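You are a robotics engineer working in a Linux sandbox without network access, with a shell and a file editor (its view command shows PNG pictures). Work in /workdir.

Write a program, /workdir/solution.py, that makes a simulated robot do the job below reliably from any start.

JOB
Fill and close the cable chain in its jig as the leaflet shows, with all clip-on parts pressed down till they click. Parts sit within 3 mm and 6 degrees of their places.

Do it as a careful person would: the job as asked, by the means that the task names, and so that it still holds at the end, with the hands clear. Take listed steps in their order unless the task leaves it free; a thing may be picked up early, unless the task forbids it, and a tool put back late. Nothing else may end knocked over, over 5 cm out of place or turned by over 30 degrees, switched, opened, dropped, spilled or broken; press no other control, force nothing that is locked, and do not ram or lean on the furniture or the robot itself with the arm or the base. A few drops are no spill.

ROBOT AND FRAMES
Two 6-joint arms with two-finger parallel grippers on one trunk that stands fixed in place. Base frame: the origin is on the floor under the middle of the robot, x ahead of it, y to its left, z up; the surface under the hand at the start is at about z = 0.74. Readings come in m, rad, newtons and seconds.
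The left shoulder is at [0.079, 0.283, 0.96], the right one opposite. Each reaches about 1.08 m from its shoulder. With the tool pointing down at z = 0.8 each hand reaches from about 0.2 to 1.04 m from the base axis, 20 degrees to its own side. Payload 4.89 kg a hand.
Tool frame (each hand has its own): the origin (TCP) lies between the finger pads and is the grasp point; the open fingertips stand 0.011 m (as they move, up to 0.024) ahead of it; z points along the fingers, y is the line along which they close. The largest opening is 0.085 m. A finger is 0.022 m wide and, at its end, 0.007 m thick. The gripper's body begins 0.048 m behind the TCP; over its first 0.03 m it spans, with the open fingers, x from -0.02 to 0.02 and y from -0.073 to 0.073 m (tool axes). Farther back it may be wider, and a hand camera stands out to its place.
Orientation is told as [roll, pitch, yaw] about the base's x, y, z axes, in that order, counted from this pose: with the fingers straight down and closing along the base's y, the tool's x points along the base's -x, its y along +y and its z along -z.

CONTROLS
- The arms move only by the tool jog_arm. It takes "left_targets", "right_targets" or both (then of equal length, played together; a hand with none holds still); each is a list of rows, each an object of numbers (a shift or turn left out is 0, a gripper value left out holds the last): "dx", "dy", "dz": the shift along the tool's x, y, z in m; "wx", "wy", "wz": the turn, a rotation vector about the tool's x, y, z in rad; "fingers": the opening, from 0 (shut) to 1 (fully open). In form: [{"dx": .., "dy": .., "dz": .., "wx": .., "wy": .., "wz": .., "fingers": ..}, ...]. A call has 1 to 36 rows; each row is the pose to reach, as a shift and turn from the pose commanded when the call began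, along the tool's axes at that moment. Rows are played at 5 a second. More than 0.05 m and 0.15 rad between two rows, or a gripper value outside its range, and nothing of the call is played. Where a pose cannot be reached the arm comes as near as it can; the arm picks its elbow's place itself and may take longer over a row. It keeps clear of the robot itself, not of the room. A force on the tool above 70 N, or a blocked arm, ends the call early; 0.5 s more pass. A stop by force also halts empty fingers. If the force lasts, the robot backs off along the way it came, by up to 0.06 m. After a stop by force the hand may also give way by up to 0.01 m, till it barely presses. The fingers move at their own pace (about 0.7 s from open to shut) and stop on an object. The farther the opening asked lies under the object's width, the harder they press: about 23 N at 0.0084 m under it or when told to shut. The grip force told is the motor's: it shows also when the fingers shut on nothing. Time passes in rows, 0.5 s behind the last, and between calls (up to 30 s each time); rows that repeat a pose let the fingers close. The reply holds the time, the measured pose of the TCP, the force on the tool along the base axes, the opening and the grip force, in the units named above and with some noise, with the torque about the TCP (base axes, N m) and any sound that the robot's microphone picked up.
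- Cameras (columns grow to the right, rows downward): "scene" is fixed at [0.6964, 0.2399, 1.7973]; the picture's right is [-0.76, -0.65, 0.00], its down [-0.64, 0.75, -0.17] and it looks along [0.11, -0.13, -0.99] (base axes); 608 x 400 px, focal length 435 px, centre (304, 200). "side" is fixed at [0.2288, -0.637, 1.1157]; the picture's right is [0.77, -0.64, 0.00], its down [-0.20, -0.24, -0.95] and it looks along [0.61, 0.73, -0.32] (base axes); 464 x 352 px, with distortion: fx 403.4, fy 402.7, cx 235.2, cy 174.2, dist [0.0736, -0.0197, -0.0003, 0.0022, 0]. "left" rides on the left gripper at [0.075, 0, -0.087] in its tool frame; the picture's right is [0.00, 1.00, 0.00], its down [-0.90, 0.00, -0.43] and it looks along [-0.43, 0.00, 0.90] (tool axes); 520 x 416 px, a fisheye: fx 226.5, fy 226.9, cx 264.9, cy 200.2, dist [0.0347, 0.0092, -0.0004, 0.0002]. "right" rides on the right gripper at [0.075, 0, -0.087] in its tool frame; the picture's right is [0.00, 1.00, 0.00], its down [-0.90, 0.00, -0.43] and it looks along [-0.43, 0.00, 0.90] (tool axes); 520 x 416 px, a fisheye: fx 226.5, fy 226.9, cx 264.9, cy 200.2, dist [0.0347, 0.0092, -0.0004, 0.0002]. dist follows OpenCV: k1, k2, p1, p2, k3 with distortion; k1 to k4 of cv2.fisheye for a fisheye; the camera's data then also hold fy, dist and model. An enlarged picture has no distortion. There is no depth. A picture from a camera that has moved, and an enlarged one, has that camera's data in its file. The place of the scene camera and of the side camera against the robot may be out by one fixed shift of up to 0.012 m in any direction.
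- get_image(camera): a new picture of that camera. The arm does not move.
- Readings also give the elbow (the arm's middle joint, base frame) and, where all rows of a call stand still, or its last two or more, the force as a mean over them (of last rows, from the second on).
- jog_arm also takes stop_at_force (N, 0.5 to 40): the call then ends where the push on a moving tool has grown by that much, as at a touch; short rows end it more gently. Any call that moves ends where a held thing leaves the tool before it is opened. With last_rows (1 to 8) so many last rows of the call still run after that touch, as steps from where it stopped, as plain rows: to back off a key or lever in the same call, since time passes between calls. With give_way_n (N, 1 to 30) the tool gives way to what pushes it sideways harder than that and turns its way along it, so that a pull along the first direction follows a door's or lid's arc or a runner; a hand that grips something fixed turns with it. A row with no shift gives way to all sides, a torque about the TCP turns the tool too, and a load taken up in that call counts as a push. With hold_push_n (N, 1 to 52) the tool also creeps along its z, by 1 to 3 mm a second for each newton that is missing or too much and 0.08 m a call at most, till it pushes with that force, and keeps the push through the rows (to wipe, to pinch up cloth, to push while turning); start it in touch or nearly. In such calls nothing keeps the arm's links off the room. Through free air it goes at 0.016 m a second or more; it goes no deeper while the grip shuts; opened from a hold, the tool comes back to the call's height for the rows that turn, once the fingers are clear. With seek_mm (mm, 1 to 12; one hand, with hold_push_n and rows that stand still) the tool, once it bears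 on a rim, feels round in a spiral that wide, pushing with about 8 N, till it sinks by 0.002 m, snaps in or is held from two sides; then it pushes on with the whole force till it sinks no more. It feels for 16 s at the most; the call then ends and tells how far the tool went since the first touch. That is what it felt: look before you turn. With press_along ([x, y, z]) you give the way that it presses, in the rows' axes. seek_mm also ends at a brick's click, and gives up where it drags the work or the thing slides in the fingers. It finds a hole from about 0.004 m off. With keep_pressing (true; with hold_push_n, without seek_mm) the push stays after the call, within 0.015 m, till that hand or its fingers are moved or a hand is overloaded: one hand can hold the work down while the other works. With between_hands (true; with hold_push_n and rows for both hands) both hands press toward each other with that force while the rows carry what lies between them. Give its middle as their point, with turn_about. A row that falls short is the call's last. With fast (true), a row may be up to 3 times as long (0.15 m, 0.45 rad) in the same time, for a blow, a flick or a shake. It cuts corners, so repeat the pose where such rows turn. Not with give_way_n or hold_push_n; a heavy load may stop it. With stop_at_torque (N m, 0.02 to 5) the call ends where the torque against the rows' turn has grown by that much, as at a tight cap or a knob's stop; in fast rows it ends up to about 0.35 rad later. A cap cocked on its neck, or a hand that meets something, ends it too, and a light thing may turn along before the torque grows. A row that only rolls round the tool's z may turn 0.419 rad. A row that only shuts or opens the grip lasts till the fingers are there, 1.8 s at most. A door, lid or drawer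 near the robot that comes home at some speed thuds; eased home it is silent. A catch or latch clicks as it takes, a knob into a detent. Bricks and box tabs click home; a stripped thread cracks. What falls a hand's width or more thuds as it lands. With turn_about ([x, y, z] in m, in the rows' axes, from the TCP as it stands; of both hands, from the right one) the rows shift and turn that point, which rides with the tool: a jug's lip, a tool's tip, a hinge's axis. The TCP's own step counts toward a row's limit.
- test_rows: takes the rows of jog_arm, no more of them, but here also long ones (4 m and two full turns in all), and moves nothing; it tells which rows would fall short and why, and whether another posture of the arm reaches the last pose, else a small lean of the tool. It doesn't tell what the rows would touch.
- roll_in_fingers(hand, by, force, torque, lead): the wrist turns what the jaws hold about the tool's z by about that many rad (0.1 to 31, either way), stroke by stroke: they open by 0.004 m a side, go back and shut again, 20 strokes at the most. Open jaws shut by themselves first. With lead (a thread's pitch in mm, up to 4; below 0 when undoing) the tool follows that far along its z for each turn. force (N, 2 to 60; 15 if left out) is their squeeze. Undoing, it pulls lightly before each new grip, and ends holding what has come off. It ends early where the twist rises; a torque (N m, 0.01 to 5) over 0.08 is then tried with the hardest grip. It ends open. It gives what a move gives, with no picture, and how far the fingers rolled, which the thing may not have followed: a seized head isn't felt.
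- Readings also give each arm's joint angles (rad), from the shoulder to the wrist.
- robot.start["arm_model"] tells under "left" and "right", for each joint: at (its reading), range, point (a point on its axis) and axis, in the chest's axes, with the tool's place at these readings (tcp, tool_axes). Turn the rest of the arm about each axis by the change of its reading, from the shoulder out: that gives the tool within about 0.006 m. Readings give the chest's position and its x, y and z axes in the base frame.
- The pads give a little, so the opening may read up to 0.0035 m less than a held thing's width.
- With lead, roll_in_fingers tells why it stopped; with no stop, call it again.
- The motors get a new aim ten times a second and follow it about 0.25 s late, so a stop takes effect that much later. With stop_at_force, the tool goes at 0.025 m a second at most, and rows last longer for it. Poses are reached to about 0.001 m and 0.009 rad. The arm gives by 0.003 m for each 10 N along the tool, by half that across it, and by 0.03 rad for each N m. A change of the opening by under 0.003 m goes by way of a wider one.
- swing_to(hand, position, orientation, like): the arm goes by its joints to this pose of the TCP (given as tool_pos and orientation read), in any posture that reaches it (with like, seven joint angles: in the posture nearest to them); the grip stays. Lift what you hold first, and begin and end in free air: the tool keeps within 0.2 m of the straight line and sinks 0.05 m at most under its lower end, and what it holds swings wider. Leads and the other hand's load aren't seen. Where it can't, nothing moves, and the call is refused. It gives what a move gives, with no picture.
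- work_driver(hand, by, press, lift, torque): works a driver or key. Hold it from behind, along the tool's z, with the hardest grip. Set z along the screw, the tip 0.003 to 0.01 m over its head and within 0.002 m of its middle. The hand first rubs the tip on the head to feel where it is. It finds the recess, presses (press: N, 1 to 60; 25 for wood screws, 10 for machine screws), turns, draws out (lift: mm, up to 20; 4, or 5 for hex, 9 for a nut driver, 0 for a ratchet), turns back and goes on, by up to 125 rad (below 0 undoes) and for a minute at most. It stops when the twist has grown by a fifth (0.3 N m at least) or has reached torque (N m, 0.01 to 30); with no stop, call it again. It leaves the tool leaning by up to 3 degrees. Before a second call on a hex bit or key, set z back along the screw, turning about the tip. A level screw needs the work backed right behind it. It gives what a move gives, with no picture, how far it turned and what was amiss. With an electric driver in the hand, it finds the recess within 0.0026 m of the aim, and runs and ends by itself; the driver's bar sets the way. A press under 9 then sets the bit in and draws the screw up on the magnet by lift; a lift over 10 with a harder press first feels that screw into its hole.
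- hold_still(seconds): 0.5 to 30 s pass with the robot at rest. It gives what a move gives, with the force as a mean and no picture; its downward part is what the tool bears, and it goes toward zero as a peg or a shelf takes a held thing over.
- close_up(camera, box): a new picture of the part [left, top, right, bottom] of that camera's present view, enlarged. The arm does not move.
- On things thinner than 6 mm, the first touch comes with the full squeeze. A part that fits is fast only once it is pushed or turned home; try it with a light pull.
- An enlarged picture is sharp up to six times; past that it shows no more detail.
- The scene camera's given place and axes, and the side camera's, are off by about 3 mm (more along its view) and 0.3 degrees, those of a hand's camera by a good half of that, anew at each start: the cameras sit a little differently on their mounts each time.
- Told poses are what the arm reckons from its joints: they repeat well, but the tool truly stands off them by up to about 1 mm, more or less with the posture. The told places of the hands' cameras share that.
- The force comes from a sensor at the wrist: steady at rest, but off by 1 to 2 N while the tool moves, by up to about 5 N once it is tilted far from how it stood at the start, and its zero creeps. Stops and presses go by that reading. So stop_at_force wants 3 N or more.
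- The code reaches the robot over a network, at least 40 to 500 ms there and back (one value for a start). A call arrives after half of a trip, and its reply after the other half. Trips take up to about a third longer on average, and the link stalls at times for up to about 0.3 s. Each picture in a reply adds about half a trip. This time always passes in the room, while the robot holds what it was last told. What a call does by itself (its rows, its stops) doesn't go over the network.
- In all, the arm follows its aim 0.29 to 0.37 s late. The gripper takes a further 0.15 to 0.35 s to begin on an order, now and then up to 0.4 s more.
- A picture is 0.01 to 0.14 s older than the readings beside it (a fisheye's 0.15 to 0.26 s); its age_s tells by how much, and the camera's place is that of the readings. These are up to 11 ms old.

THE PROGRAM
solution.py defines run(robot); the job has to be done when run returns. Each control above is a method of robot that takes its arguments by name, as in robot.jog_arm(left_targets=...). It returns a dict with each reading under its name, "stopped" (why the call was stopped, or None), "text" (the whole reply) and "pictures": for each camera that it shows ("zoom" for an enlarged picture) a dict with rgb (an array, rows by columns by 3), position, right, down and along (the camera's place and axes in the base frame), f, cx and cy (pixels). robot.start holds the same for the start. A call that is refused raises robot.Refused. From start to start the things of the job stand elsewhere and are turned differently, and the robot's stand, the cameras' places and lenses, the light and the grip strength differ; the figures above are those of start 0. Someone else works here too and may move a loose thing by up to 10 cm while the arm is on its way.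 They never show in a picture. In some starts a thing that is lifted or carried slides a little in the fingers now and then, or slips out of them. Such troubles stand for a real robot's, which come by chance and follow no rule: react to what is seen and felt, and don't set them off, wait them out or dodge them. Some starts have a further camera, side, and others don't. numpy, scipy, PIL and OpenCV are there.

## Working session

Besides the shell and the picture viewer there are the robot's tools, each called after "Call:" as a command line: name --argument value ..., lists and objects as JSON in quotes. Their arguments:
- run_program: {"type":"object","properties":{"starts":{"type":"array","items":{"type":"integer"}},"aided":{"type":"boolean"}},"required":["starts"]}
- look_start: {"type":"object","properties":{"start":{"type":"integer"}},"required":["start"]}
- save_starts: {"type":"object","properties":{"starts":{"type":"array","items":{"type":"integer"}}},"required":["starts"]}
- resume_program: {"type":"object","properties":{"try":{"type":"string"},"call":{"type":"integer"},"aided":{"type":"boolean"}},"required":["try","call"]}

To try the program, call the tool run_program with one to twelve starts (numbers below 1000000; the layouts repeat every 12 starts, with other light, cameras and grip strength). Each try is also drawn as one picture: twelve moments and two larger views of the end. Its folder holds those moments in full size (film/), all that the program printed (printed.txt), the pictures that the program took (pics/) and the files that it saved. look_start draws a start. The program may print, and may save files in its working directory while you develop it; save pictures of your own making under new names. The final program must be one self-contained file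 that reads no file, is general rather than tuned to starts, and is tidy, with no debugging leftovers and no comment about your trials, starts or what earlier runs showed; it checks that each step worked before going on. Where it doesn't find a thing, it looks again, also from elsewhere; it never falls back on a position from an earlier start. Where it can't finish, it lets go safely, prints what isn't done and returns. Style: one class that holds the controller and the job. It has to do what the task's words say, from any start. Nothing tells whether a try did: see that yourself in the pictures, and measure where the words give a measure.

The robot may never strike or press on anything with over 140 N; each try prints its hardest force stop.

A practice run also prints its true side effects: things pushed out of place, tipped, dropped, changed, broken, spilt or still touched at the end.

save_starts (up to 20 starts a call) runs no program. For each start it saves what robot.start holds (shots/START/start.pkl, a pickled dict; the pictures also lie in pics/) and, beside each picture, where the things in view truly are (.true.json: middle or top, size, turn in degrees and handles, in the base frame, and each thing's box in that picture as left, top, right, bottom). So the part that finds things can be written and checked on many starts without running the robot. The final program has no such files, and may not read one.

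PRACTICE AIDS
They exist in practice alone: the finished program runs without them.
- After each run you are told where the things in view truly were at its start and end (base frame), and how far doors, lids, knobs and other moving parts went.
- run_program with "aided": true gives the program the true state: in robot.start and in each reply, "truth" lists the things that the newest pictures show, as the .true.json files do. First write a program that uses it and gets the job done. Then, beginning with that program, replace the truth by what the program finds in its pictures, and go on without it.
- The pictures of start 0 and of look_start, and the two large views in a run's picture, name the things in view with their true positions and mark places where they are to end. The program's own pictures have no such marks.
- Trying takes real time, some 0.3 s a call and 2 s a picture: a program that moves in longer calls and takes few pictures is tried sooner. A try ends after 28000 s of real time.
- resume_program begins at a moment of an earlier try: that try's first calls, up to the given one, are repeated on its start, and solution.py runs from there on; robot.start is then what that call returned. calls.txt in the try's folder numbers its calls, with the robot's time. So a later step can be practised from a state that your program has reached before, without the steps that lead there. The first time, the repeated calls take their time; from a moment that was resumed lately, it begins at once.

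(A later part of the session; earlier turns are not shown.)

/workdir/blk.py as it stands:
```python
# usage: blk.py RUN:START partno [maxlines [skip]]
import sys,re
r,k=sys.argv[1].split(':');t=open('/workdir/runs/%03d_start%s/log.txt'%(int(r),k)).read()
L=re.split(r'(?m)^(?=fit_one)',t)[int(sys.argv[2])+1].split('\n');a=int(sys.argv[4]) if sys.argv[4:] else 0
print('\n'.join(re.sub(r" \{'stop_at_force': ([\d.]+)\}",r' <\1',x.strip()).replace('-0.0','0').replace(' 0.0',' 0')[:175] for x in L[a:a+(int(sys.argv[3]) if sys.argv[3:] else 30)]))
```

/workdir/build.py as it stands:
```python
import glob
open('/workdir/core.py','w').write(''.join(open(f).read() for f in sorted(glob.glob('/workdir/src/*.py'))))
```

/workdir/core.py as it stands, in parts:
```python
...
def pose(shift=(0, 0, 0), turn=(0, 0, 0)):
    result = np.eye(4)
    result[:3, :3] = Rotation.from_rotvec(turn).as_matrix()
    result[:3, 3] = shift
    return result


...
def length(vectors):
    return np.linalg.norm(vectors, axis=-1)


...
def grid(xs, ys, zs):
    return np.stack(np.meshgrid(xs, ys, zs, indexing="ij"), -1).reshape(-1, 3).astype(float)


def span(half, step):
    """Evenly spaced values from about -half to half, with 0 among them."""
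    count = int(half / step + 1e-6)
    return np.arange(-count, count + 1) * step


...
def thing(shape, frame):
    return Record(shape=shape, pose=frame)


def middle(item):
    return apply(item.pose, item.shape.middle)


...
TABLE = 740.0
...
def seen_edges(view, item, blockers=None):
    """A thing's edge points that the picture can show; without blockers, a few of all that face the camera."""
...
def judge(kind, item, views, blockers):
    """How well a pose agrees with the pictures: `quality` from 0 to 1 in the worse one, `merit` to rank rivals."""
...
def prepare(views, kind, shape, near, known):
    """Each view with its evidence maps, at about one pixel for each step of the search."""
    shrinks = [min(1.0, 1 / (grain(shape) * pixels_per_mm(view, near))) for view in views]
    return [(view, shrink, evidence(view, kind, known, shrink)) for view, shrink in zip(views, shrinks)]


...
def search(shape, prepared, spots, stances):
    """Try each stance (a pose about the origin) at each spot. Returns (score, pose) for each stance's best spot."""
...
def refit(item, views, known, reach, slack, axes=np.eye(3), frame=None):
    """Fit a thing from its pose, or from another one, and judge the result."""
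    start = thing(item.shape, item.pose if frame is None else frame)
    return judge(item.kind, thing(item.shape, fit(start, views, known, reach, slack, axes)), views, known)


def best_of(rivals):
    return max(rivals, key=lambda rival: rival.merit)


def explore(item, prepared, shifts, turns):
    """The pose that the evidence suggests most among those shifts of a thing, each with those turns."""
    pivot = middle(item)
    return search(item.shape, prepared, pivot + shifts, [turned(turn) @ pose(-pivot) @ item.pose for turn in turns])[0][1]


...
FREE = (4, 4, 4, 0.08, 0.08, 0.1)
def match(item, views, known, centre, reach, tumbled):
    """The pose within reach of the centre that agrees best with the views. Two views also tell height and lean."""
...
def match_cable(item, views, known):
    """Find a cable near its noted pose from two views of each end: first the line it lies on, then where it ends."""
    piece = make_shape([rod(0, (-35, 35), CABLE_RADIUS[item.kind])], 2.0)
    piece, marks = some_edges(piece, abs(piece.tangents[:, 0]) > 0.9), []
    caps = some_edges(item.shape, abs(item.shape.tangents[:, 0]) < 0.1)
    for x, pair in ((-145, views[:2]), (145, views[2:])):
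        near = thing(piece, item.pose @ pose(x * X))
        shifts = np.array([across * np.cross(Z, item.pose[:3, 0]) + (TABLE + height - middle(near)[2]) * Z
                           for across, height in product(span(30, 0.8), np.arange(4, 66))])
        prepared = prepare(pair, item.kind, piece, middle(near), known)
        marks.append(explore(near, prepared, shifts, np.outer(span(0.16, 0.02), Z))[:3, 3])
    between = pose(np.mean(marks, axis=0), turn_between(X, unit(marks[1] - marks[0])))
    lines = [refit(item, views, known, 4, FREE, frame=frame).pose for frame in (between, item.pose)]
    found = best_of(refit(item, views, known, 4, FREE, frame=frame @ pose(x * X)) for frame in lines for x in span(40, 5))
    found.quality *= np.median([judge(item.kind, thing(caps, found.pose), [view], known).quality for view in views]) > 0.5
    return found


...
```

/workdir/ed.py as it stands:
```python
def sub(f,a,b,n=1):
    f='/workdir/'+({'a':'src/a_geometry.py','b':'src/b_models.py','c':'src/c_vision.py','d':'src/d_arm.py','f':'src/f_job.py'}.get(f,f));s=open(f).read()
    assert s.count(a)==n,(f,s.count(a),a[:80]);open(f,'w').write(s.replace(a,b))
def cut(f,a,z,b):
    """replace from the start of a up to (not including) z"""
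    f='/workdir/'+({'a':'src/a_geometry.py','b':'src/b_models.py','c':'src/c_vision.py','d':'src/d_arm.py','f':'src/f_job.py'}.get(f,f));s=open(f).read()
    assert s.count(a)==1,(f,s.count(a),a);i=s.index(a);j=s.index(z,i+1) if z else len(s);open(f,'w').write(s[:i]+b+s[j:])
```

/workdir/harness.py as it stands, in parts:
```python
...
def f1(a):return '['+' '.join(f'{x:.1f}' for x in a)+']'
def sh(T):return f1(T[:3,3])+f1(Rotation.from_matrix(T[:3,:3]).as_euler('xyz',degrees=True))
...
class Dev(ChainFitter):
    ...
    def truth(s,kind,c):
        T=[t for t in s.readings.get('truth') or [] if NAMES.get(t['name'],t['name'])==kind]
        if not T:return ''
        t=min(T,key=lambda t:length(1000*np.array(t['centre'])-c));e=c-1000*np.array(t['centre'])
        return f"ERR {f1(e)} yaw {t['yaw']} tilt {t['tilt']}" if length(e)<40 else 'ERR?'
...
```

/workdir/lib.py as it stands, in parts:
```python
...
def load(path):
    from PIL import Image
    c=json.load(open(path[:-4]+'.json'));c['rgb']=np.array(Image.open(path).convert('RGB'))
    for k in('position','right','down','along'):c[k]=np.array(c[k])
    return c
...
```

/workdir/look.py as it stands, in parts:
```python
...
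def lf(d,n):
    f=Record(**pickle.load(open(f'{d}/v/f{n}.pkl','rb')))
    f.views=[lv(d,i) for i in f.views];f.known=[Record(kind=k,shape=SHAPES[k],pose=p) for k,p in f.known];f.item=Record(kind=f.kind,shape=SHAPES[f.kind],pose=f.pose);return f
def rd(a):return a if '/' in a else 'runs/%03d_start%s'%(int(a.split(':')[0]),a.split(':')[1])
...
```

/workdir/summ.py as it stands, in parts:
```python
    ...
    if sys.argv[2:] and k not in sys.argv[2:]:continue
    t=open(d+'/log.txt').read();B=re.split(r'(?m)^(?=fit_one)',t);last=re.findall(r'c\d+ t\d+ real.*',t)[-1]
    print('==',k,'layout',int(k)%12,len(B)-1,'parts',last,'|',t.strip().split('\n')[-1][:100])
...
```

```bash
cd /workdir && python blk.py 14:1 5 | cut -c1-170 | head -50; python blk.py 14:4 16 | cut -c1-170 | head -30
```

```text
fit_one separator  c220 t468 real408 cpu57 MB216
advance separator  c220
refit#262 tray q0.61 m2448 [786.9 143.7 740.0][0 0 2.4] moved [0.0 0.9 0][0.0 0 0]
match#263 separator q0.73 m87 [680.0 107.1 750.4][0 0 92.4] 2s ERR [0.0 0.1 -0.1] yaw -88.0 tilt 0
pick_up separator seat 0.5 c224
take separator right cost 0+0.0 w3.2/15.2 tilt 0 tip[-0.5 0 24.0] c224
refit#264 separator q0.93 m62 [679.7 107.3 750.4][0.0 0 92.3] moved [-0.3 0.2 0][0.0 0 -0.1] ERR [-0.3 0.3 -0.1] yaw -88.0 tilt 0
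shut w3.2 F[1.0 -0.1 0.5]
insert separator right cost 0.3+0.0 w3.2/8.2 tilt 0 tip[-0.5 0 24.0]  c231
refit#265 separator q0.70 m8 [883.5 -49.2 818.4][0.8 -0.2 90.4] moved [-0.1 -0.3 0.9][-0.6 0 0] ERR [0.7 0.7 6.9] yaw -90.0 tilt 0
refit#266 separator q0.49 m-6 [883.5 -50.0 761.8][-0.3 -0.2 89.9] moved [0.2 -0.3 0.5][-0.6 -0.3 0] ERR [0.4 -0.1 7.3] yaw -90.0 tilt 1
refit#267 separator q0.81 m9 [883.3 -29.5 777.1][-0.4 -20.8 90.5] moved [-0.3 -0.1 -0.2][0.1 -0.6 -0.3] ERR [0.3 14.3 21.4] yaw -90.0 tilt 1
refit#268 chain q0.90 m479 [869.7 -149.9 749.2][-0.1 0 -90.1] moved [0.0 0.2 0.7][0 0.1 0]
c236 right [882.0 -52.9 807.9][-0.8 6.2 89.5] F[1.1 -0.3 1.9] w2.7 <5 FORCE
refit#269 separator q0.77 m6 [882.8 -36.4 772.6][-0.3 -14.9 90.3] moved [1.0 0 1.1][0.1 -0.2 -0.2] ERR [-0.2 15.1 19.5] yaw -90.0 tilt 6
refit#270 chain q0.89 m518 [869.6 -150.6 749.4][-0.1 0 -90.1] moved [-0.1 -0.5 0.9][0 0.1 -0.1]
c238 right [881.8 -51.5 807.9][-1.1 10.6 89.6] F[1.6 -0.5 1.6] w2.7 <5 FORCE
refit#271 separator q0.64 m5 [882.7 -37.1 771.7][-0.5 -10.9 90.5] moved [0.5 0 0.9][0.0 -0.6 -0.2] ERR [0.6 17.6 17.8] yaw -90.0 tilt 10
refit#272 separator q0.70 m11 [882.3 -62.4 759.8][0.4 12.9 89.7] moved [2.3 0.3 1.1][-0.7 0.9 0.4] ERR [0.4 -0.5 5.8] yaw -90.0 tilt 10
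refit#273 chain q0.91 m589 [869.8 -150.4 749.1][-0.1 0 -89.9] moved [0.1 -0.3 0.6][0.0 0.1 0.1]
c240 right [882.5 -52.4 807.9][-1.1 12.9 89.6] F[0.8 -0.6 1.3] w2.7 <5 FORCE
c241 right [882.0 -53.2 808.1][-1.2 14.1 89.6] F[0.6 0.1 1.5] w2.7 <5 FORCE
c242 right [880.2 -54.8 804.6][-1.5 16.0 89.5] F[1.2 0.6 -0.1] w2.7 <20 right hand out of reach, approached as far as the arm can: row 2 (row 2: joint 3 at its end (1 is 
refit#274 separator q0.28 m2 [881.3 -44.8 767.3][-0.7 -4.1 90.5] moved [1.1 0 0.9][0.0 0.8 -0.2] ERR [0.1 18.9 16.7] yaw -90.0 tilt 16
refit#275 separator q0.73 m14 [881.1 -70.6 758.2][-0.4 22.1 89.6] moved [1.1 0.3 0.8][-0.3 0.4 0.2] ERR [0.0 1.0 6.4] yaw -90.0 tilt 16
refit#276 chain q0.91 m569 [869.5 -150.3 749.3][0 0 -90.0] moved [-0.2 -0.2 0.8][0.0 0 0]
c244 right [881.4 -58.7 806.2][-1.1 10.6 89.3] F[1.3 -0.3 0.7] w3.2 <5 FORCE
refit#277 separator q0.65 m6 [881.6 -69.3 758.1][0.7 16.2 89.3] moved [-0.7 0.2 0.2][-0.7 -0.5 0.3] ERR [-0.2 3.6 6.9] yaw -90.0 tilt 19
refit#278 separator q0.80 m24 [881.4 -70.6 746.4][2.0 -14.1 90.0] moved [1.1 0 -0.1][-1.2 -1.6 -0.7] ERR [0 -6.8 -4.6] yaw -90.0 tilt 19
refit#279 chain q0.91 m576 [869.5 -150.0 749.5][-0.1 0 -90.0] moved [-0.3 0.1 1.0][0 0.1 0]
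fit_one crossbar  c423 t988 real927 cpu106 MB413
advance crossbar  c423
refit#318 bar rack q0.69 m1099 [799.2 -450.7 740.0][0.0 0 179.7] moved [-1.2 -0.9 0][0 0 -0.1]
match#319 crossbar q0.74 m375 [636.6 -449.5 740.1][0 0 1.6] 1s ERR?
pick_up crossbar seat 1.5 c427
take crossbar right cost 0.4+0.5 w19.8/31.8 tilt 15 tip[0.0 4.5 7.9] c427
refit#320 crossbar q0.97 m173 [636.2 -449.8 740.2][-0.1 0 -178.4] moved [-0.3 -0.3 0.1][0.1 0 0] ERR?
shut w20.0 F[0.7 0.2 0.7]
insert crossbar right cost 0.4+0.5 w19.8/24.8 tilt 15 tip[0.0 4.5 7.9]  c434
refit#321 crossbar q0.66 m97 [868.6 -149.2 819.1][1.0 -0.3 -90.3] moved [1.6 0 -1.3][0.1 -1.0 0] ERR?
refit#322 crossbar q0.67 m95 [870.2 -150.7 793.0][0.8 -0.2 -89.9] moved [2.0 0.1 -1.2][0.1 -1.6 0] ERR?
refit#323 chain q0.79 m228 [869.8 -150.6 748.4][0.2 0.1 -90.1] moved [-0.6 -0.5 -0.1][0.1 -0.1 0]
c439 right [870.4 -150.6 815.3][0.2 -13.2 0.1] F[1.0 0.6 -0.4] w20.0 <5 FORCE
refit#324 crossbar q0.66 m95 [870.5 -150.9 793.3][0.9 -0.1 -90.3] moved [1.9 0.1 -0.9][0.1 -2.1 0.1] ERR?
refit#325 chain q0.79 m224 [870.2 -150.7 748.4][0.2 0.1 -90.1] moved [-0.1 -0.6 -0.2][0.1 -0.2 0.1]
c442 right [872.3 -150.8 816.4][0.1 -13.5 -0.1] F[1.4 0.9 -0.3] w20.0 <5 FORCE
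refit#326 crossbar q0.59 m76 [871.4 -150.6 793.2][-0.9 0.1 -90.1] moved [0.9 0.1 -0.8][0.1 -1.5 0] ERR?
refit#327 crossbar q0.65 m94 [870.0 -150.7 794.0][-0.7 0 -90.1] moved [1.2 0 1.7][0.1 -0.1 0] ERR?
refit#328 chain q0.82 m249 [870.3 -150.3 748.5][0.2 0.1 -90.0] moved [0 -0.2 0][0.1 -0.2 0.1]
c445 right [870.9 -150.9 814.4][0.6 -12.9 -0.2] F[-0.7 0.6 -1.7] w20.0 <5 FORCE
refit#329 crossbar q0.67 m95 [871.0 -150.1 793.8][0.2 0.2 -89.6] moved [1.3 0.1 -0.9][0.1 -2.0 0.1] ERR?
refit#330 chain q0.77 m231 [871.2 -150.6 748.4][0.1 0.1 -90.1] moved [0.9 -0.5 -0.1][0.1 -0.1 0]
refit#331 crossbar q0.65 m89 [871.5 -151.2 791.9][-0.7 0.1 -90.1] moved [0.4 0 -0.8][0.1 -1.0 0] ERR?
refit#332 chain q0.84 m259 [871.2 -150.2 748.4][0.2 0 -90.1] moved [0.8 -0.1 -0.1][0.0 -0.1 0]
c450 right [870.6 -150.9 810.2][-0.2 -14.1 0] F[1.7 1.0 0.8] w20.0 <5 FORCE
c451 right [870.1 -150.6 808.9][0.2 -14.1 -0.1] F[-0.3 3.1 0.6] w20.0 <12 heard: snap FORCE
ended at [0.3 0.3 1.2][0.1 0.2 0] clicked True
refit#333 chain q0.80 m298 [871.7 -150.6 748.4][0.2 0 -90.1] moved [1.4 -0.4 -0.2][0.0 -0.2 0]
refit#334 crossbar q0.72 m115 [871.7 -150.6 778.3][0 0 -90.1] moved [1.4 -0.4 0.8][0 0 0] ERR?
MISFIT crossbar [0 0.1 0.9] 0.2
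```

```bash
cd /workdir && cat > slides.py <<'E'
from look import *
import re
for d in sorted(glob.glob('runs/0*_*')):
    if int(d[5:8])<int(sys.argv[1]) or not os.path.exists(d+'/log.txt'):continue
    n=9
    for l in open(d+'/log.txt').read().split('\n'):
        if re.match(r'\s+(insert|set_down|hand_over)',l):n=0
        m=re.match(r'\s+refit#(\d+) .* q([\d.]+) .*moved \[(.*?)\]\[(.*?)\]',l)
        if not m:continue
        f=pickle.load(open(f'{d}/v/f{m[1]}.pkl','rb'))
        if tuple(f['args']['slack'])!=IN_HAND:continue
        n+=1
        a=np.array(m[3].split(),float);b=np.array(m[4].split(),float);e=re.search(r'ERR \[(.*?)\]',l);e=length(np.array(e[1].split(),float)) if e else 0
        if n==1 and (length(a)>1.8 or length(b)>2.5 or float(m[2])<.68 or e>2.2):print(d[5:],re.sub(r'\[[^\]]*\]\[[^\]]*\] moved','',l.strip())[5:130])
E
python slides.py 11
```

```text
011_start0 #151 crossbar q0.65 m90  [1.0 0.1 -0.2][0.1 -0.8 0.0] ERR?
013_start2 #63 separator q0.58 m2  [-0.2 -0.1 -0.6][-0.1 0.2 -0.1] ERR [0.1 0.3 -0.1] yaw -90.0 tilt 1
013_start2 #134 crossbar q0.71 m104  [0.2 0.1 -1.9][0.2 -1.3 -0.1] ERR?
013_start2 #175 crossbar q0.94 m215  [-0.8 -0.0 1.8][-0.0 2.3 0.0] ERR [0.6 0.3 -2.5] yaw 90.0 tilt 1
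013_start3 #32 separator q0.65 m9  [0.3 -0.3 -0.7][-0.2 2.1 0.1] ERR [-0.2 1.0 -0.8] yaw -90.0 tilt 2
013_start3 #51 separator q0.24 m-20  [-0.6 0.2 0.5][0.1 1.1 -0.0] ERR [0.9 0.2 -0.5] yaw -90.0 tilt 1
013_start3 #96 separator q0.64 m12  [0.3 0.6 0.3][0.3 0.3 0.3] ERR [-0.7 0.6 -1.5] yaw -90.0 tilt 0
013_start3 #108 black bracket q0.80 m268  [-0.4 0.1 2.6][0.1 3.2 -0.1] ERR [0.1 0.5 0.6] yaw -90.0 tilt 3
013_start3 #326 orange cable q0.58 m112  [-0.4 1.0 0.2][-0.0 1.9 0.8] ERR [-1.1 0.9 -0.4] yaw -90.0 tilt 18
013_start3 #352 green cable q0.46 m41  [-0.2 0.3 -0.3][0.0 0.5 1.0] ERR [-0.5 -1.2 1.6] yaw -90.0 tilt 28
013_start3 #372 grey cable q0.57 m82  [-0.6 0.9 -0.8][-0.0 0.9 0.9] ERR [-1.3 -0.8 1.4] yaw -90.0 tilt 34
013_start3 #412 crossbar q0.78 m131  [1.7 1.7 -2.1][0.5 -0.2 0.2] ERR [-2.4 1.4 3.8] yaw -90.0 tilt 0
013_start3 #418 crossbar q0.72 m95  [1.2 1.4 -2.3][0.5 0.0 0.5] ERR [-3.6 1.5 3.5] yaw -91.0 tilt 1
013_start3 #425 crossbar q0.80 m144  [0.7 1.5 -3.9][0.3 -2.0 0.4] ERR?
013_start3 #438 crossbar q0.71 m100  [1.1 1.6 -1.6][0.6 0.3 0.3] ERR?
013_start3 #445 crossbar q0.73 m104  [0.7 1.5 -0.3][0.7 1.9 0.7] ERR [-3.4 1.5 3.1] yaw -91.0 tilt 2
013_start3 #460 marker q0.60 m15  [0.4 -0.3 -0.4][-0.4 -0.3 0.1]
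013_start5 #35 separator q0.63 m13  [0.1 -0.0 -0.1][0.1 0.5 -0.0] ERR [0.2 0.1 -0.7] yaw 90.0 tilt 0
013_start5 #138 crossbar q0.66 m89  [0.1 0.0 -0.7][-0.3 0.1 -0.0] ERR?
013_start5 #146 crossbar q0.67 m101  [-0.3 -0.0 -0.9][-0.1 -1.4 0.0] ERR?
013_start6 #26 separator q0.20 m-11  [1.6 -0.2 -0.7][-0.7 3.0 -0.1] ERR [0.4 1.3 -0.6] yaw -90.0 tilt 0
013_start6 #34 separator q0.50 m2  [0.8 -0.0 -0.5][-0.1 1.7 -0.0] ERR [0.4 -0.8 0.3] yaw -90.0 tilt 0
013_start6 #53 separator q0.21 m-10  [1.5 -0.3 -0.4][-0.4 3.1 -0.1] ERR [-0.1 1.7 0.0] yaw -90.0 tilt 0
013_start6 #60 separator q0.32 m-7  [1.3 -0.0 -0.5][-0.1 2.2 -0.0] ERR [-0.0 -1.2 -0.1] yaw -90.0 tilt 0
013_start6 #84 separator q0.35 m-0  [1.1 -0.1 -0.5][-0.0 2.1 -0.1] ERR [-0.0 -0.9 1.2] yaw -90.0 tilt 0
013_start6 #94 separator q0.25 m-1  [-0.4 0.2 -0.1][0.6 0.4 -0.2] ERR [0.0 0.1 0.1] yaw -90.0 tilt 0
013_start6 #101 separator q0.37 m2  [1.3 -0.1 -0.9][-0.5 3.1 0.2] ERR [0.3 -1.0 -1.1] yaw -90.0 tilt 1
013_start6 #115 separator q0.37 m-3  [1.2 -0.1 -0.5][-0.4 2.9 0.2] ERR [0.5 -0.9 -0.3] yaw -90.0 tilt 1
013_start6 #129 separator q0.44 m8  [0.7 -0.1 -0.7][-0.5 2.0 0.0] ERR [0.1 -0.1 0.0] yaw -90.0 tilt 0
013_start6 #146 separator q0.28 m-6  [1.2 0.2 -0.5][0.5 2.7 -0.4] ERR [0.0 1.9 0.4] yaw -90.0 tilt 0
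013_start6 #153 separator q0.20 m-9  [1.5 0.1 -0.4][0.7 3.2 -0.2] ERR [0.6 1.9 0.7] yaw -90.0 tilt 1
013_start6 #160 separator q0.22 m-4  [-0.1 0.1 -0.2][0.7 0.1 -0.1] ERR [0.3 0.1 -0.5] yaw -90.0 tilt 0
013_start6 #167 separator q0.21 m-8  [1.4 -0.3 -0.8][-0.3 2.6 -0.1] ERR [0.5 1.5 0.5] yaw -90.0 tilt 0
013_start6 #174 separator q0.24 m-6  [1.5 0.1 -0.3][0.7 3.1 -0.2] ERR [0.2 1.9 -0.2] yaw -90.0 tilt 1
013_start6 #182 separator q0.29 m-3  [1.3 0.2 -0.5][0.5 2.5 -0.4] ERR [-0.1 1.3 -0.3] yaw -90.0 tilt 0
013_start6 #190 separator q0.31 m-3  [1.2 -0.0 -0.4][-0.7 2.1 0.0] ERR [0.0 -0.9 0.4] yaw -90.0 tilt 1
013_start8 #68 separator q0.78 m19  [1.2 0.2 -0.8][-0.1 3.1 0.3] ERR [0.4 -1.5 1.1] yaw -90.0 tilt 0
013_start8 #145 orange cable q0.97 m242  [-0.0 -0.1 -0.5][0.0 0.4 0.0] ERR [-0.4 -11.2 0.9] yaw 90.0 tilt 27
013_start8 #206 marker q0.85 m52  [-0.8 -0.1 -0.2][0.4 2.8 -0.1]
013_start9 #57 separator q0.00 m0  [-0.1 0.0 -0.2][-0.0 0.2 0.0] ERR [0.6 -0.9 -0.1] yaw -90.0 tilt 1
013_start9 #61 separator q0.00 m0  [-0.1 0.0 -0.2][-0.0 0.3 0.0] ERR [0.3 -0.4 -0.5] yaw -90.0 tilt 1
013_start9 #87 separator q0.59 m10  [-0.4 0.1 0.6][0.2 0.3 -0.1] ERR [-2.0 0.4 1.7] yaw 69.0 tilt 7
013_start9 #193 marker q0.89 m46  [-0.8 0.2 1.8][0.1 1.7 -0.1]
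014_start1 #178 separator q0.58 m4  [-0.4 -0.1 0.1][0.0 -0.2 -0.1] ERR [-0.1 0.2 1.3] yaw 90.0 tilt 1
014_start1 #222 separator q0.61 m9  [0.7 -0.1 0.4][-0.0 -0.2 -0.3] ERR [-0.0 5.6 16.9] yaw -90.0 tilt 19
014_start1 #265 separator q0.70 m8  [-0.1 -0.3 0.9][-0.6 -0.0 0.0] ERR [0.7 0.7 6.9] yaw -90.0 tilt 0
014_start1 #289 separator q0.77 m15  [-1.6 0.1 0.9][0.3 0.8 0.0] ERR [1.1 0.5 -1.0] yaw -90.0 tilt 1
014_start1 #488 crossbar q0.68 m99  [-0.4 -0.0 -2.2][-0.1 -2.1 -0.1] ERR?
014_start1 #529 marker q0.92 m62  [-1.7 0.0 1.6][-0.1 -0.9 -0.1]
014_start10 #233 black bracket q0.34 m-14  [-0.8 0.3 1.0][0.7 -3.2 0.1] ERR [-0.7 -4.0 13.8] yaw -90.0 tilt 20
014_start10 #319 crossbar q0.84 m138  [-1.4 -0.1 1.9][-0.2 -0.0 0.3] ERR [-0.7 0.9 -1.0] yaw -91.0 tilt 1
014_start11 #218 separator q0.66 m10  [-0.1 0.2 -0.7][0.4 0.8 0.0] ERR [-0.2 -0.1 1.0] yaw -90.0 tilt 0
014_start3 #204 separator q0.83 m28  [-1.1 -0.2 -0.6][-0.4 2.5 0.2] ERR [0.5 0.0 1.1] yaw -90.0 tilt 0
014_start3 #217 separator q0.61 m4  [0.2 0.1 -0.3][-0.0 0.3 0.0] ERR [0.3 0.3 0.1] yaw 90.0 tilt 1
014_start3 #326 crossbar q0.70 m107  [1.5 0.0 -1.1][-0.0 -1.3 0.2] ERR?
014_start3 #344 marker q0.91 m46  [-1.3 -0.2 1.6][-0.4 -0.6 0.0]
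014_start4 #310 crossbar q0.64 m90  [1.8 0.0 -0.9][-0.0 -0.8 0.1] ERR [-1.5 0.3 0.6] yaw -90.0 tilt 1
014_start4 #321 crossbar q0.66 m97  [1.6 0.0 -1.3][0.1 -1.0 0.0] ERR?
014_start4 #338 crossbar q0.61 m83  [0.9 -0.1 -2.6][0.1 -3.3 0.0] ERR?
014_start6 #179 separator q0.73 m12  [-1.3 -0.3 0.1][-0.1 -2.5 -0.1] ERR [-0.1 1.0 -0.1] yaw 90.0 tilt 0
014_start6 #198 separator q0.89 m51  [-0.6 -0.1 -0.6][-0.0 3.5 -0.0] ERR [-0.1 -0.9 0.8] yaw -90.0 tilt 1
014_start6 #322 crossbar q0.77 m76  [-0.7 -0.1 0.5][0.0 2.6 -0.1] ERR [-0.3 0.6 -0.7] yaw 90.0 tilt 1
014_start7 #190 separator q0.86 m60  [-1.1 -0.1 -0.4][-0.2 2.8 -0.0] ERR [1.7 -0.2 -0.0] yaw -90.0 tilt 0
014_start7 #219 separator q0.67 m9  [-0.2 -0.1 -0.3][-0.2 0.3 -0.0] ERR [0.5 0.4 -0.3] yaw -90.0 tilt 0
014_start7 #291 green cable q0.94 m156  [-0.0 0.1 0.1][0.0 0.9 0.1] ERR [0.4 1.7 -1.9] yaw 90.0 tilt 28
014_start7 #342 crossbar q0.87 m149  [1.0 0.0 0.6][0.0 0.5 0.1] ERR [-0.4 1.3 1.8] yaw 90.0 tilt 0
```

```bash
cd /workdir && python - <<'E'
from ed import *
cut('c','''        near = thing(piece, item.pose @ pose(x * X))
''','''    between = pose(''','''        near = Record(kind=item.kind, shape=piece, pose=item.pose @ pose(x * X))
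        prepared, aside = prepare(pair, item.kind, piece, middle(near), known), np.cross(Z, item.pose[:3, 0])
        frames = [explore(near, prepared, grid(span(30, 0.8), [0], heights) @ np.array([aside, Y, Z]),
                          np.outer(span(0.16, 0.02), Z))
                  for heights in np.split(TABLE - middle(near)[2] + np.arange(4, 64), 6)]
        marks.append(middle(best_of(refit(near, pair, known, 3, FREE, frame=pose(shift * aside) @ frame)
                                    for frame in frames for shift in (-5, 0, 5))))
''')
E
python build.py; cat > t_cable.py <<'E'
from look import *
for d in sorted(glob.glob('runs/014_*')):
    for p in sorted(glob.glob(d+'/v/f*.pkl'),key=lambda p:int(p.split('/f')[1][:-4])):
        f=pickle.load(open(p,'rb'))
        if f['what']=='match' and len(f['views'])==4 and f['kind'].startswith(sys.argv[1]) and ('start1' not in d or d[-2:]!='t1' or int(p.split('/f')[1][:-4])<425):
            f=lf(d,p.split('/f')[1][:-4]);f.item.pose=f.args['frame'];t=time.time();r=match_cable(f.item,f.views,f.known)
            print(p[9:],f.kind,f'{f.quality:.2f} -> {r.quality:.2f}',f1(middle(r)-1000*np.array(f.truth[0]['centre'])) if f.truth else '',f'{time.time()-t:.0f}s',flush=True)
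E
python t_cable.py grey
```

```text
start1/v/f375.pkl grey cable 0.41 -> 0.39 [-5.7 -0.2 -0.0] 3s
start1/v/f380.pkl grey cable 0.38 -> 0.44 [-5.9 -0.2 -0.4] 3s
start1/v/f385.pkl grey cable 0.00 -> 0.44 [-11.9 -0.4 8.7] 3s
start1/v/f390.pkl grey cable 0.46 -> 0.43 [-9.4 -0.1 4.0] 3s
start1/v/f395.pkl grey cable 0.32 -> 0.39 [-6.5 -0.2 1.0] 3s
start1/v/f400.pkl grey cable 0.43 -> 0.45 [-2.9 -0.0 -7.0] 3s
start1/v/f405.pkl grey cable 0.40 -> 0.42 [-8.3 -1.3 -1.3] 3s
start1/v/f410.pkl grey cable 0.39 -> 0.90 [-0.2 -0.3 0.4] 3s
start1/v/f415.pkl grey cable 0.00 -> 0.00 [-11.4 -0.2 3.9] 3s
start1/v/f417.pkl grey cable 0.00 -> 0.00 [55.0 -8.4 -11.9] 2s
start1/v/f422.pkl grey cable 0.00 -> 0.46 [-4.2 -0.2 2.0] 3s
start10/v/f285.pkl grey cable 0.85 -> 0.86 [-0.5 -0.3 0.5] 3s
start10/v/f292.pkl grey cable 0.74 -> 0.73 [-0.1 -0.3 -0.4] 3s
start11/v/f282.pkl grey cable 0.91 -> 0.90 [-0.9 0.1 1.1] 3s
start11/v/f287.pkl grey cable 0.73 -> 0.74 [-0.5 0.2 0.3] 3s
start3/v/f287.pkl grey cable 0.90 -> 0.90 [0.3 -0.5 -0.4] 3s
start3/v/f294.pkl grey cable 0.83 -> 0.83 [0.1 -0.0 0.5] 3s
start4/v/f281.pkl grey cable 0.92 -> 0.92 [1.2 -0.1 -0.2] 3s
start4/v/f286.pkl grey cable 0.82 -> 0.82 [-0.0 0.0 0.9] 3s
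start6/v/f293.pkl grey cable 0.93 -> 0.92 [-0.9 -0.9 0.2] 3s
start6/v/f298.pkl grey cable 0.82 -> 0.83 [-0.1 0.0 -0.2] 3s
start7/v/f299.pkl grey cable 0.95 -> 0.95 [0.1 0.6 0.8] 3s
start7/v/f306.pkl grey cable 0.88 -> 0.87 [0.7 0.6 -0.3] 3s
```

```bash
cd /workdir && cat > t2.py <<'E'
from look import *
d=rd('14:1');f=lf(d,375);item=f.item;item.pose=f.args['frame'];views=f.views;known=f.known
print(sh(item.pose),[(k.kind,f1(middle(k))) for k in known if middle(k)[0]>1000])
T=pose((1062,-113,762),PI/2*Z)
r=refit(item,views,known,3,FREE,frame=T);print(r.quality,r.merit,sh(r.pose))
for v in views:print(judge(item.kind,r,[v],known).quality, seen_edges(v,r,known).weight.sum())
E
python t2.py; python blk.py 14:1 -1 | grep crossbar | cut -c1-150
```

```text
[1057.6 -111.5 762.0][-0.0 0.0 92.1] [('leaflet', '[1199.7 -150.3 874.6]'), ('cable rack', '[1030.7 -113.2 752.0]'), ('crossbar', '[1054.9 -367.4 746.1]'), ('crossbar', '[1070.9 14.0 746.1]')]
0.9715332958720864 818.1766260769937 [1061.6 -113.2 762.4][0.8 -0.0 90.1]
0.9721864632722877 69.64305132188433
0.9751441283153315 81.70075361572812
0.9715332958720864 59.72416860789351
0.9820256204280083 97.9066409106783
```

```bash
cd /workdir && for s in 1 3 4 6 7 10 11; do echo == $s; awk '/^fit_one/{exit} /match#.*(crossbar|grey)/{print $2,$3,$4,$5,$6,$7}' runs/014_start$s/log.txt | sed 's/crossbar//; s/\]\[.*//' | tr '\n' ';'; echo; done; awk '/^fit_one/{exit} /match#.*(crossbar|grey)/' runs/014_start1/log.txt | cut -c1-100
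```

```text
== 1
grey cable q0.73 m354 [1057.6 -111.5;grey cable q0.54 m12 [1052.8 -18.5;grey cable q0.54 m-81 [867.6 -459.3;grey cable q0.53 m-84 [737.6 -459.6; q0.93 m219 [645.9 -355.9 740.0; q0.83 m167 [1054.9 -367.4 740.0; q0.84 m175 [748.8 -458.5 740.0; q0.76 m100 [796.6 -417.2 740.0; q0.44 m-47 [992.1 29.0 740.0; q0.35 m-13 [698.6 -423.7 740.0; q0.15 m-169 [888.1 -398.8 740.0; q0.28 m-120 [756.3 -382.3 740.0; q0.40 m2 [1053.7 28.7 740.0; q0.56 m29 [1056.2 17.3 740.0; q0.15 m-253 [684.2 193.8 740.0; q0.85 m74 [1070.9 14.0 740.0;
== 3
grey cable q0.91 m500 [1060.2 -144.3; q0.78 m188 [833.9 -542.9 740.0; q0.79 m188 [1062.3 -412.1 740.0; q0.81 m196 [676.9 -317.9 740.0; q0.79 m181 [917.2 -364.3 740.0; q0.81 m200 [767.4 -393.0 740.0;
== 4
grey cable q0.91 m510 [1058.1 -70.6; q0.93 m223 [635.3 -449.0 740.0; q0.82 m213 [790.0 -557.4 740.0; q0.93 m245 [961.6 -413.3 740.0; q0.79 m193 [901.9 -505.4 740.0; q0.89 m209 [700.8 -528.1 740.0;
== 6
grey cable q0.77 m368 [1048.9 -137.2; q0.94 m245 [756.5 -498.0 740.0; q0.92 m236 [1026.7 -435.4 740.0; q0.97 m252 [697.1 -275.9 740.0; q0.96 m244 [810.2 -301.8 740.0; q0.84 m200 [948.0 -362.1 740.0;
== 7
grey cable q0.85 m444 [1052.9 -122.1; q0.95 m248 [720.9 -106.8 740.0; q0.86 m216 [683.0 -310.8 740.0; q0.83 m203 [865.4 -536.9 740.0; q0.84 m205 [923.2 -427.8 740.0; q0.91 m220 [743.9 -406.4 740.0;
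== 10
grey cable q0.94 m539 [1039.5 55.6; q0.96 m238 [675.1 52.5 740.0; q0.89 m217 [798.2 -288.1 740.0; q0.91 m237 [734.4 -338.2 740.0; q0.94 m248 [938.2 -149.3 740.0; q0.91 m226 [840.8 -124.6 740.0;
== 11
grey cable q0.74 m372 [1040.9 -45.6;grey cable q0.65 m216 [1042.6 -1.7;grey cable q0.48 m121 [594.0 -19.9;grey cable q0.47 m127 [593.8 91.2; q0.90 m220 [954.5 -395.9 740.0; q0.96 m248 [802.1 -517.3 740.0; q0.99 m268 [731.9 -61.7 740.0; q0.92 m228 [853.0 -325.2 740.0; q0.90 m221 [690.1 -372.7 740.0;
      match#150 grey cable q0.73 m354 [1057.6 -111.5 762.0][-0.0 0.0 92.1] 0s ERR [-4.4 1.5 0.0] yaw
      match#151 grey cable q0.54 m12 [1052.8 -18.5 762.0][-0.0 -0.0 92.3] 0s ERR?
      match#152 grey cable q0.54 m-81 [867.6 -459.3 762.0][0.0 -0.0 0.0] 0s ERR?
      match#153 grey cable q0.53 m-84 [737.6 -459.6 762.0][0.0 0.0 0.2] 0s ERR?
      match#159 crossbar q0.93 m219 [645.9 -355.9 740.0][0.0 0.0 12.5] 0s ERR?
      match#160 crossbar q0.83 m167 [1054.9 -367.4 740.0][-0.0 0.0 30.9] 0s ERR [0.9 -0.4 0.1] yaw 3
      match#161 crossbar q0.84 m175 [748.8 -458.5 740.0][-0.0 0.0 0.1] 0s ERR [0.8 -8.5 -11.9] yaw 0
      match#162 crossbar q0.76 m100 [796.6 -417.2 740.0][0.0 -0.0 9.3] 0s ERR?
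      match#163 crossbar q0.44 m-47 [992.1 29.0 740.0][0.0 -0.0 -0.5] 0s ERR?
      match#164 crossbar q0.35 m-13 [698.6 -423.7 740.0][0.0 0.0 169.9] 0s ERR [-0.4 -6.7 -9.9] yaw 
      match#165 crossbar q0.15 m-169 [888.1 -398.8 740.0][-0.0 -0.0 90.1] 0s ERR?
      match#166 crossbar q0.28 m-120 [756.3 -382.3 740.0][-0.0 -0.0 113.4] 0s ERR?
      match#168 crossbar q0.40 m2 [1053.7 28.7 740.0][0.0 -0.0 3.5] 0s ERR?
      match#169 crossbar q0.56 m29 [1056.2 17.3 740.0][0.0 -0.0 175.9] 0s ERR?
      match#170 crossbar q0.15 m-253 [684.2 193.8 740.0][0.0 -0.0 92.6] 0s ERR?
      match#171 crossbar q0.85 m74 [1070.9 14.0 740.0][-0.0 0.0 0.4] 0s ERR?
```

```bash
cd /workdir && python look.py 14:1 164a 171k 150 162a; python - <<'E'
import pickle
print([t for t in pickle.load(open('/workdir/runs/014_start1/v/f164.pkl','rb'))['truth']])
E
```

```text
[{'name': 'crossbar', 'centre': [0.699, -0.417, 0.756], 'size': [0.02, 0.091, 0.012], 'yaw': 169.0, 'tilt': 16, 'foot_top_z': [0.737, 0.774]}, {'name': 'crossbar', 'centre': [0.748, -0.45, 0.758], 'size': [0.02, 0.091, 0.012], 'yaw': 0.0, 'tilt': 0, 'foot_top_z': [0.752, 0.764]}, {'name': 'crossbar', 'centre': [1.054, -0.367, 0.746], 'size': [0.02, 0.091, 0.012], 'yaw': 31.0, 'tilt': 0, 'foot_top_z': [0.74, 0.752]}]
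```

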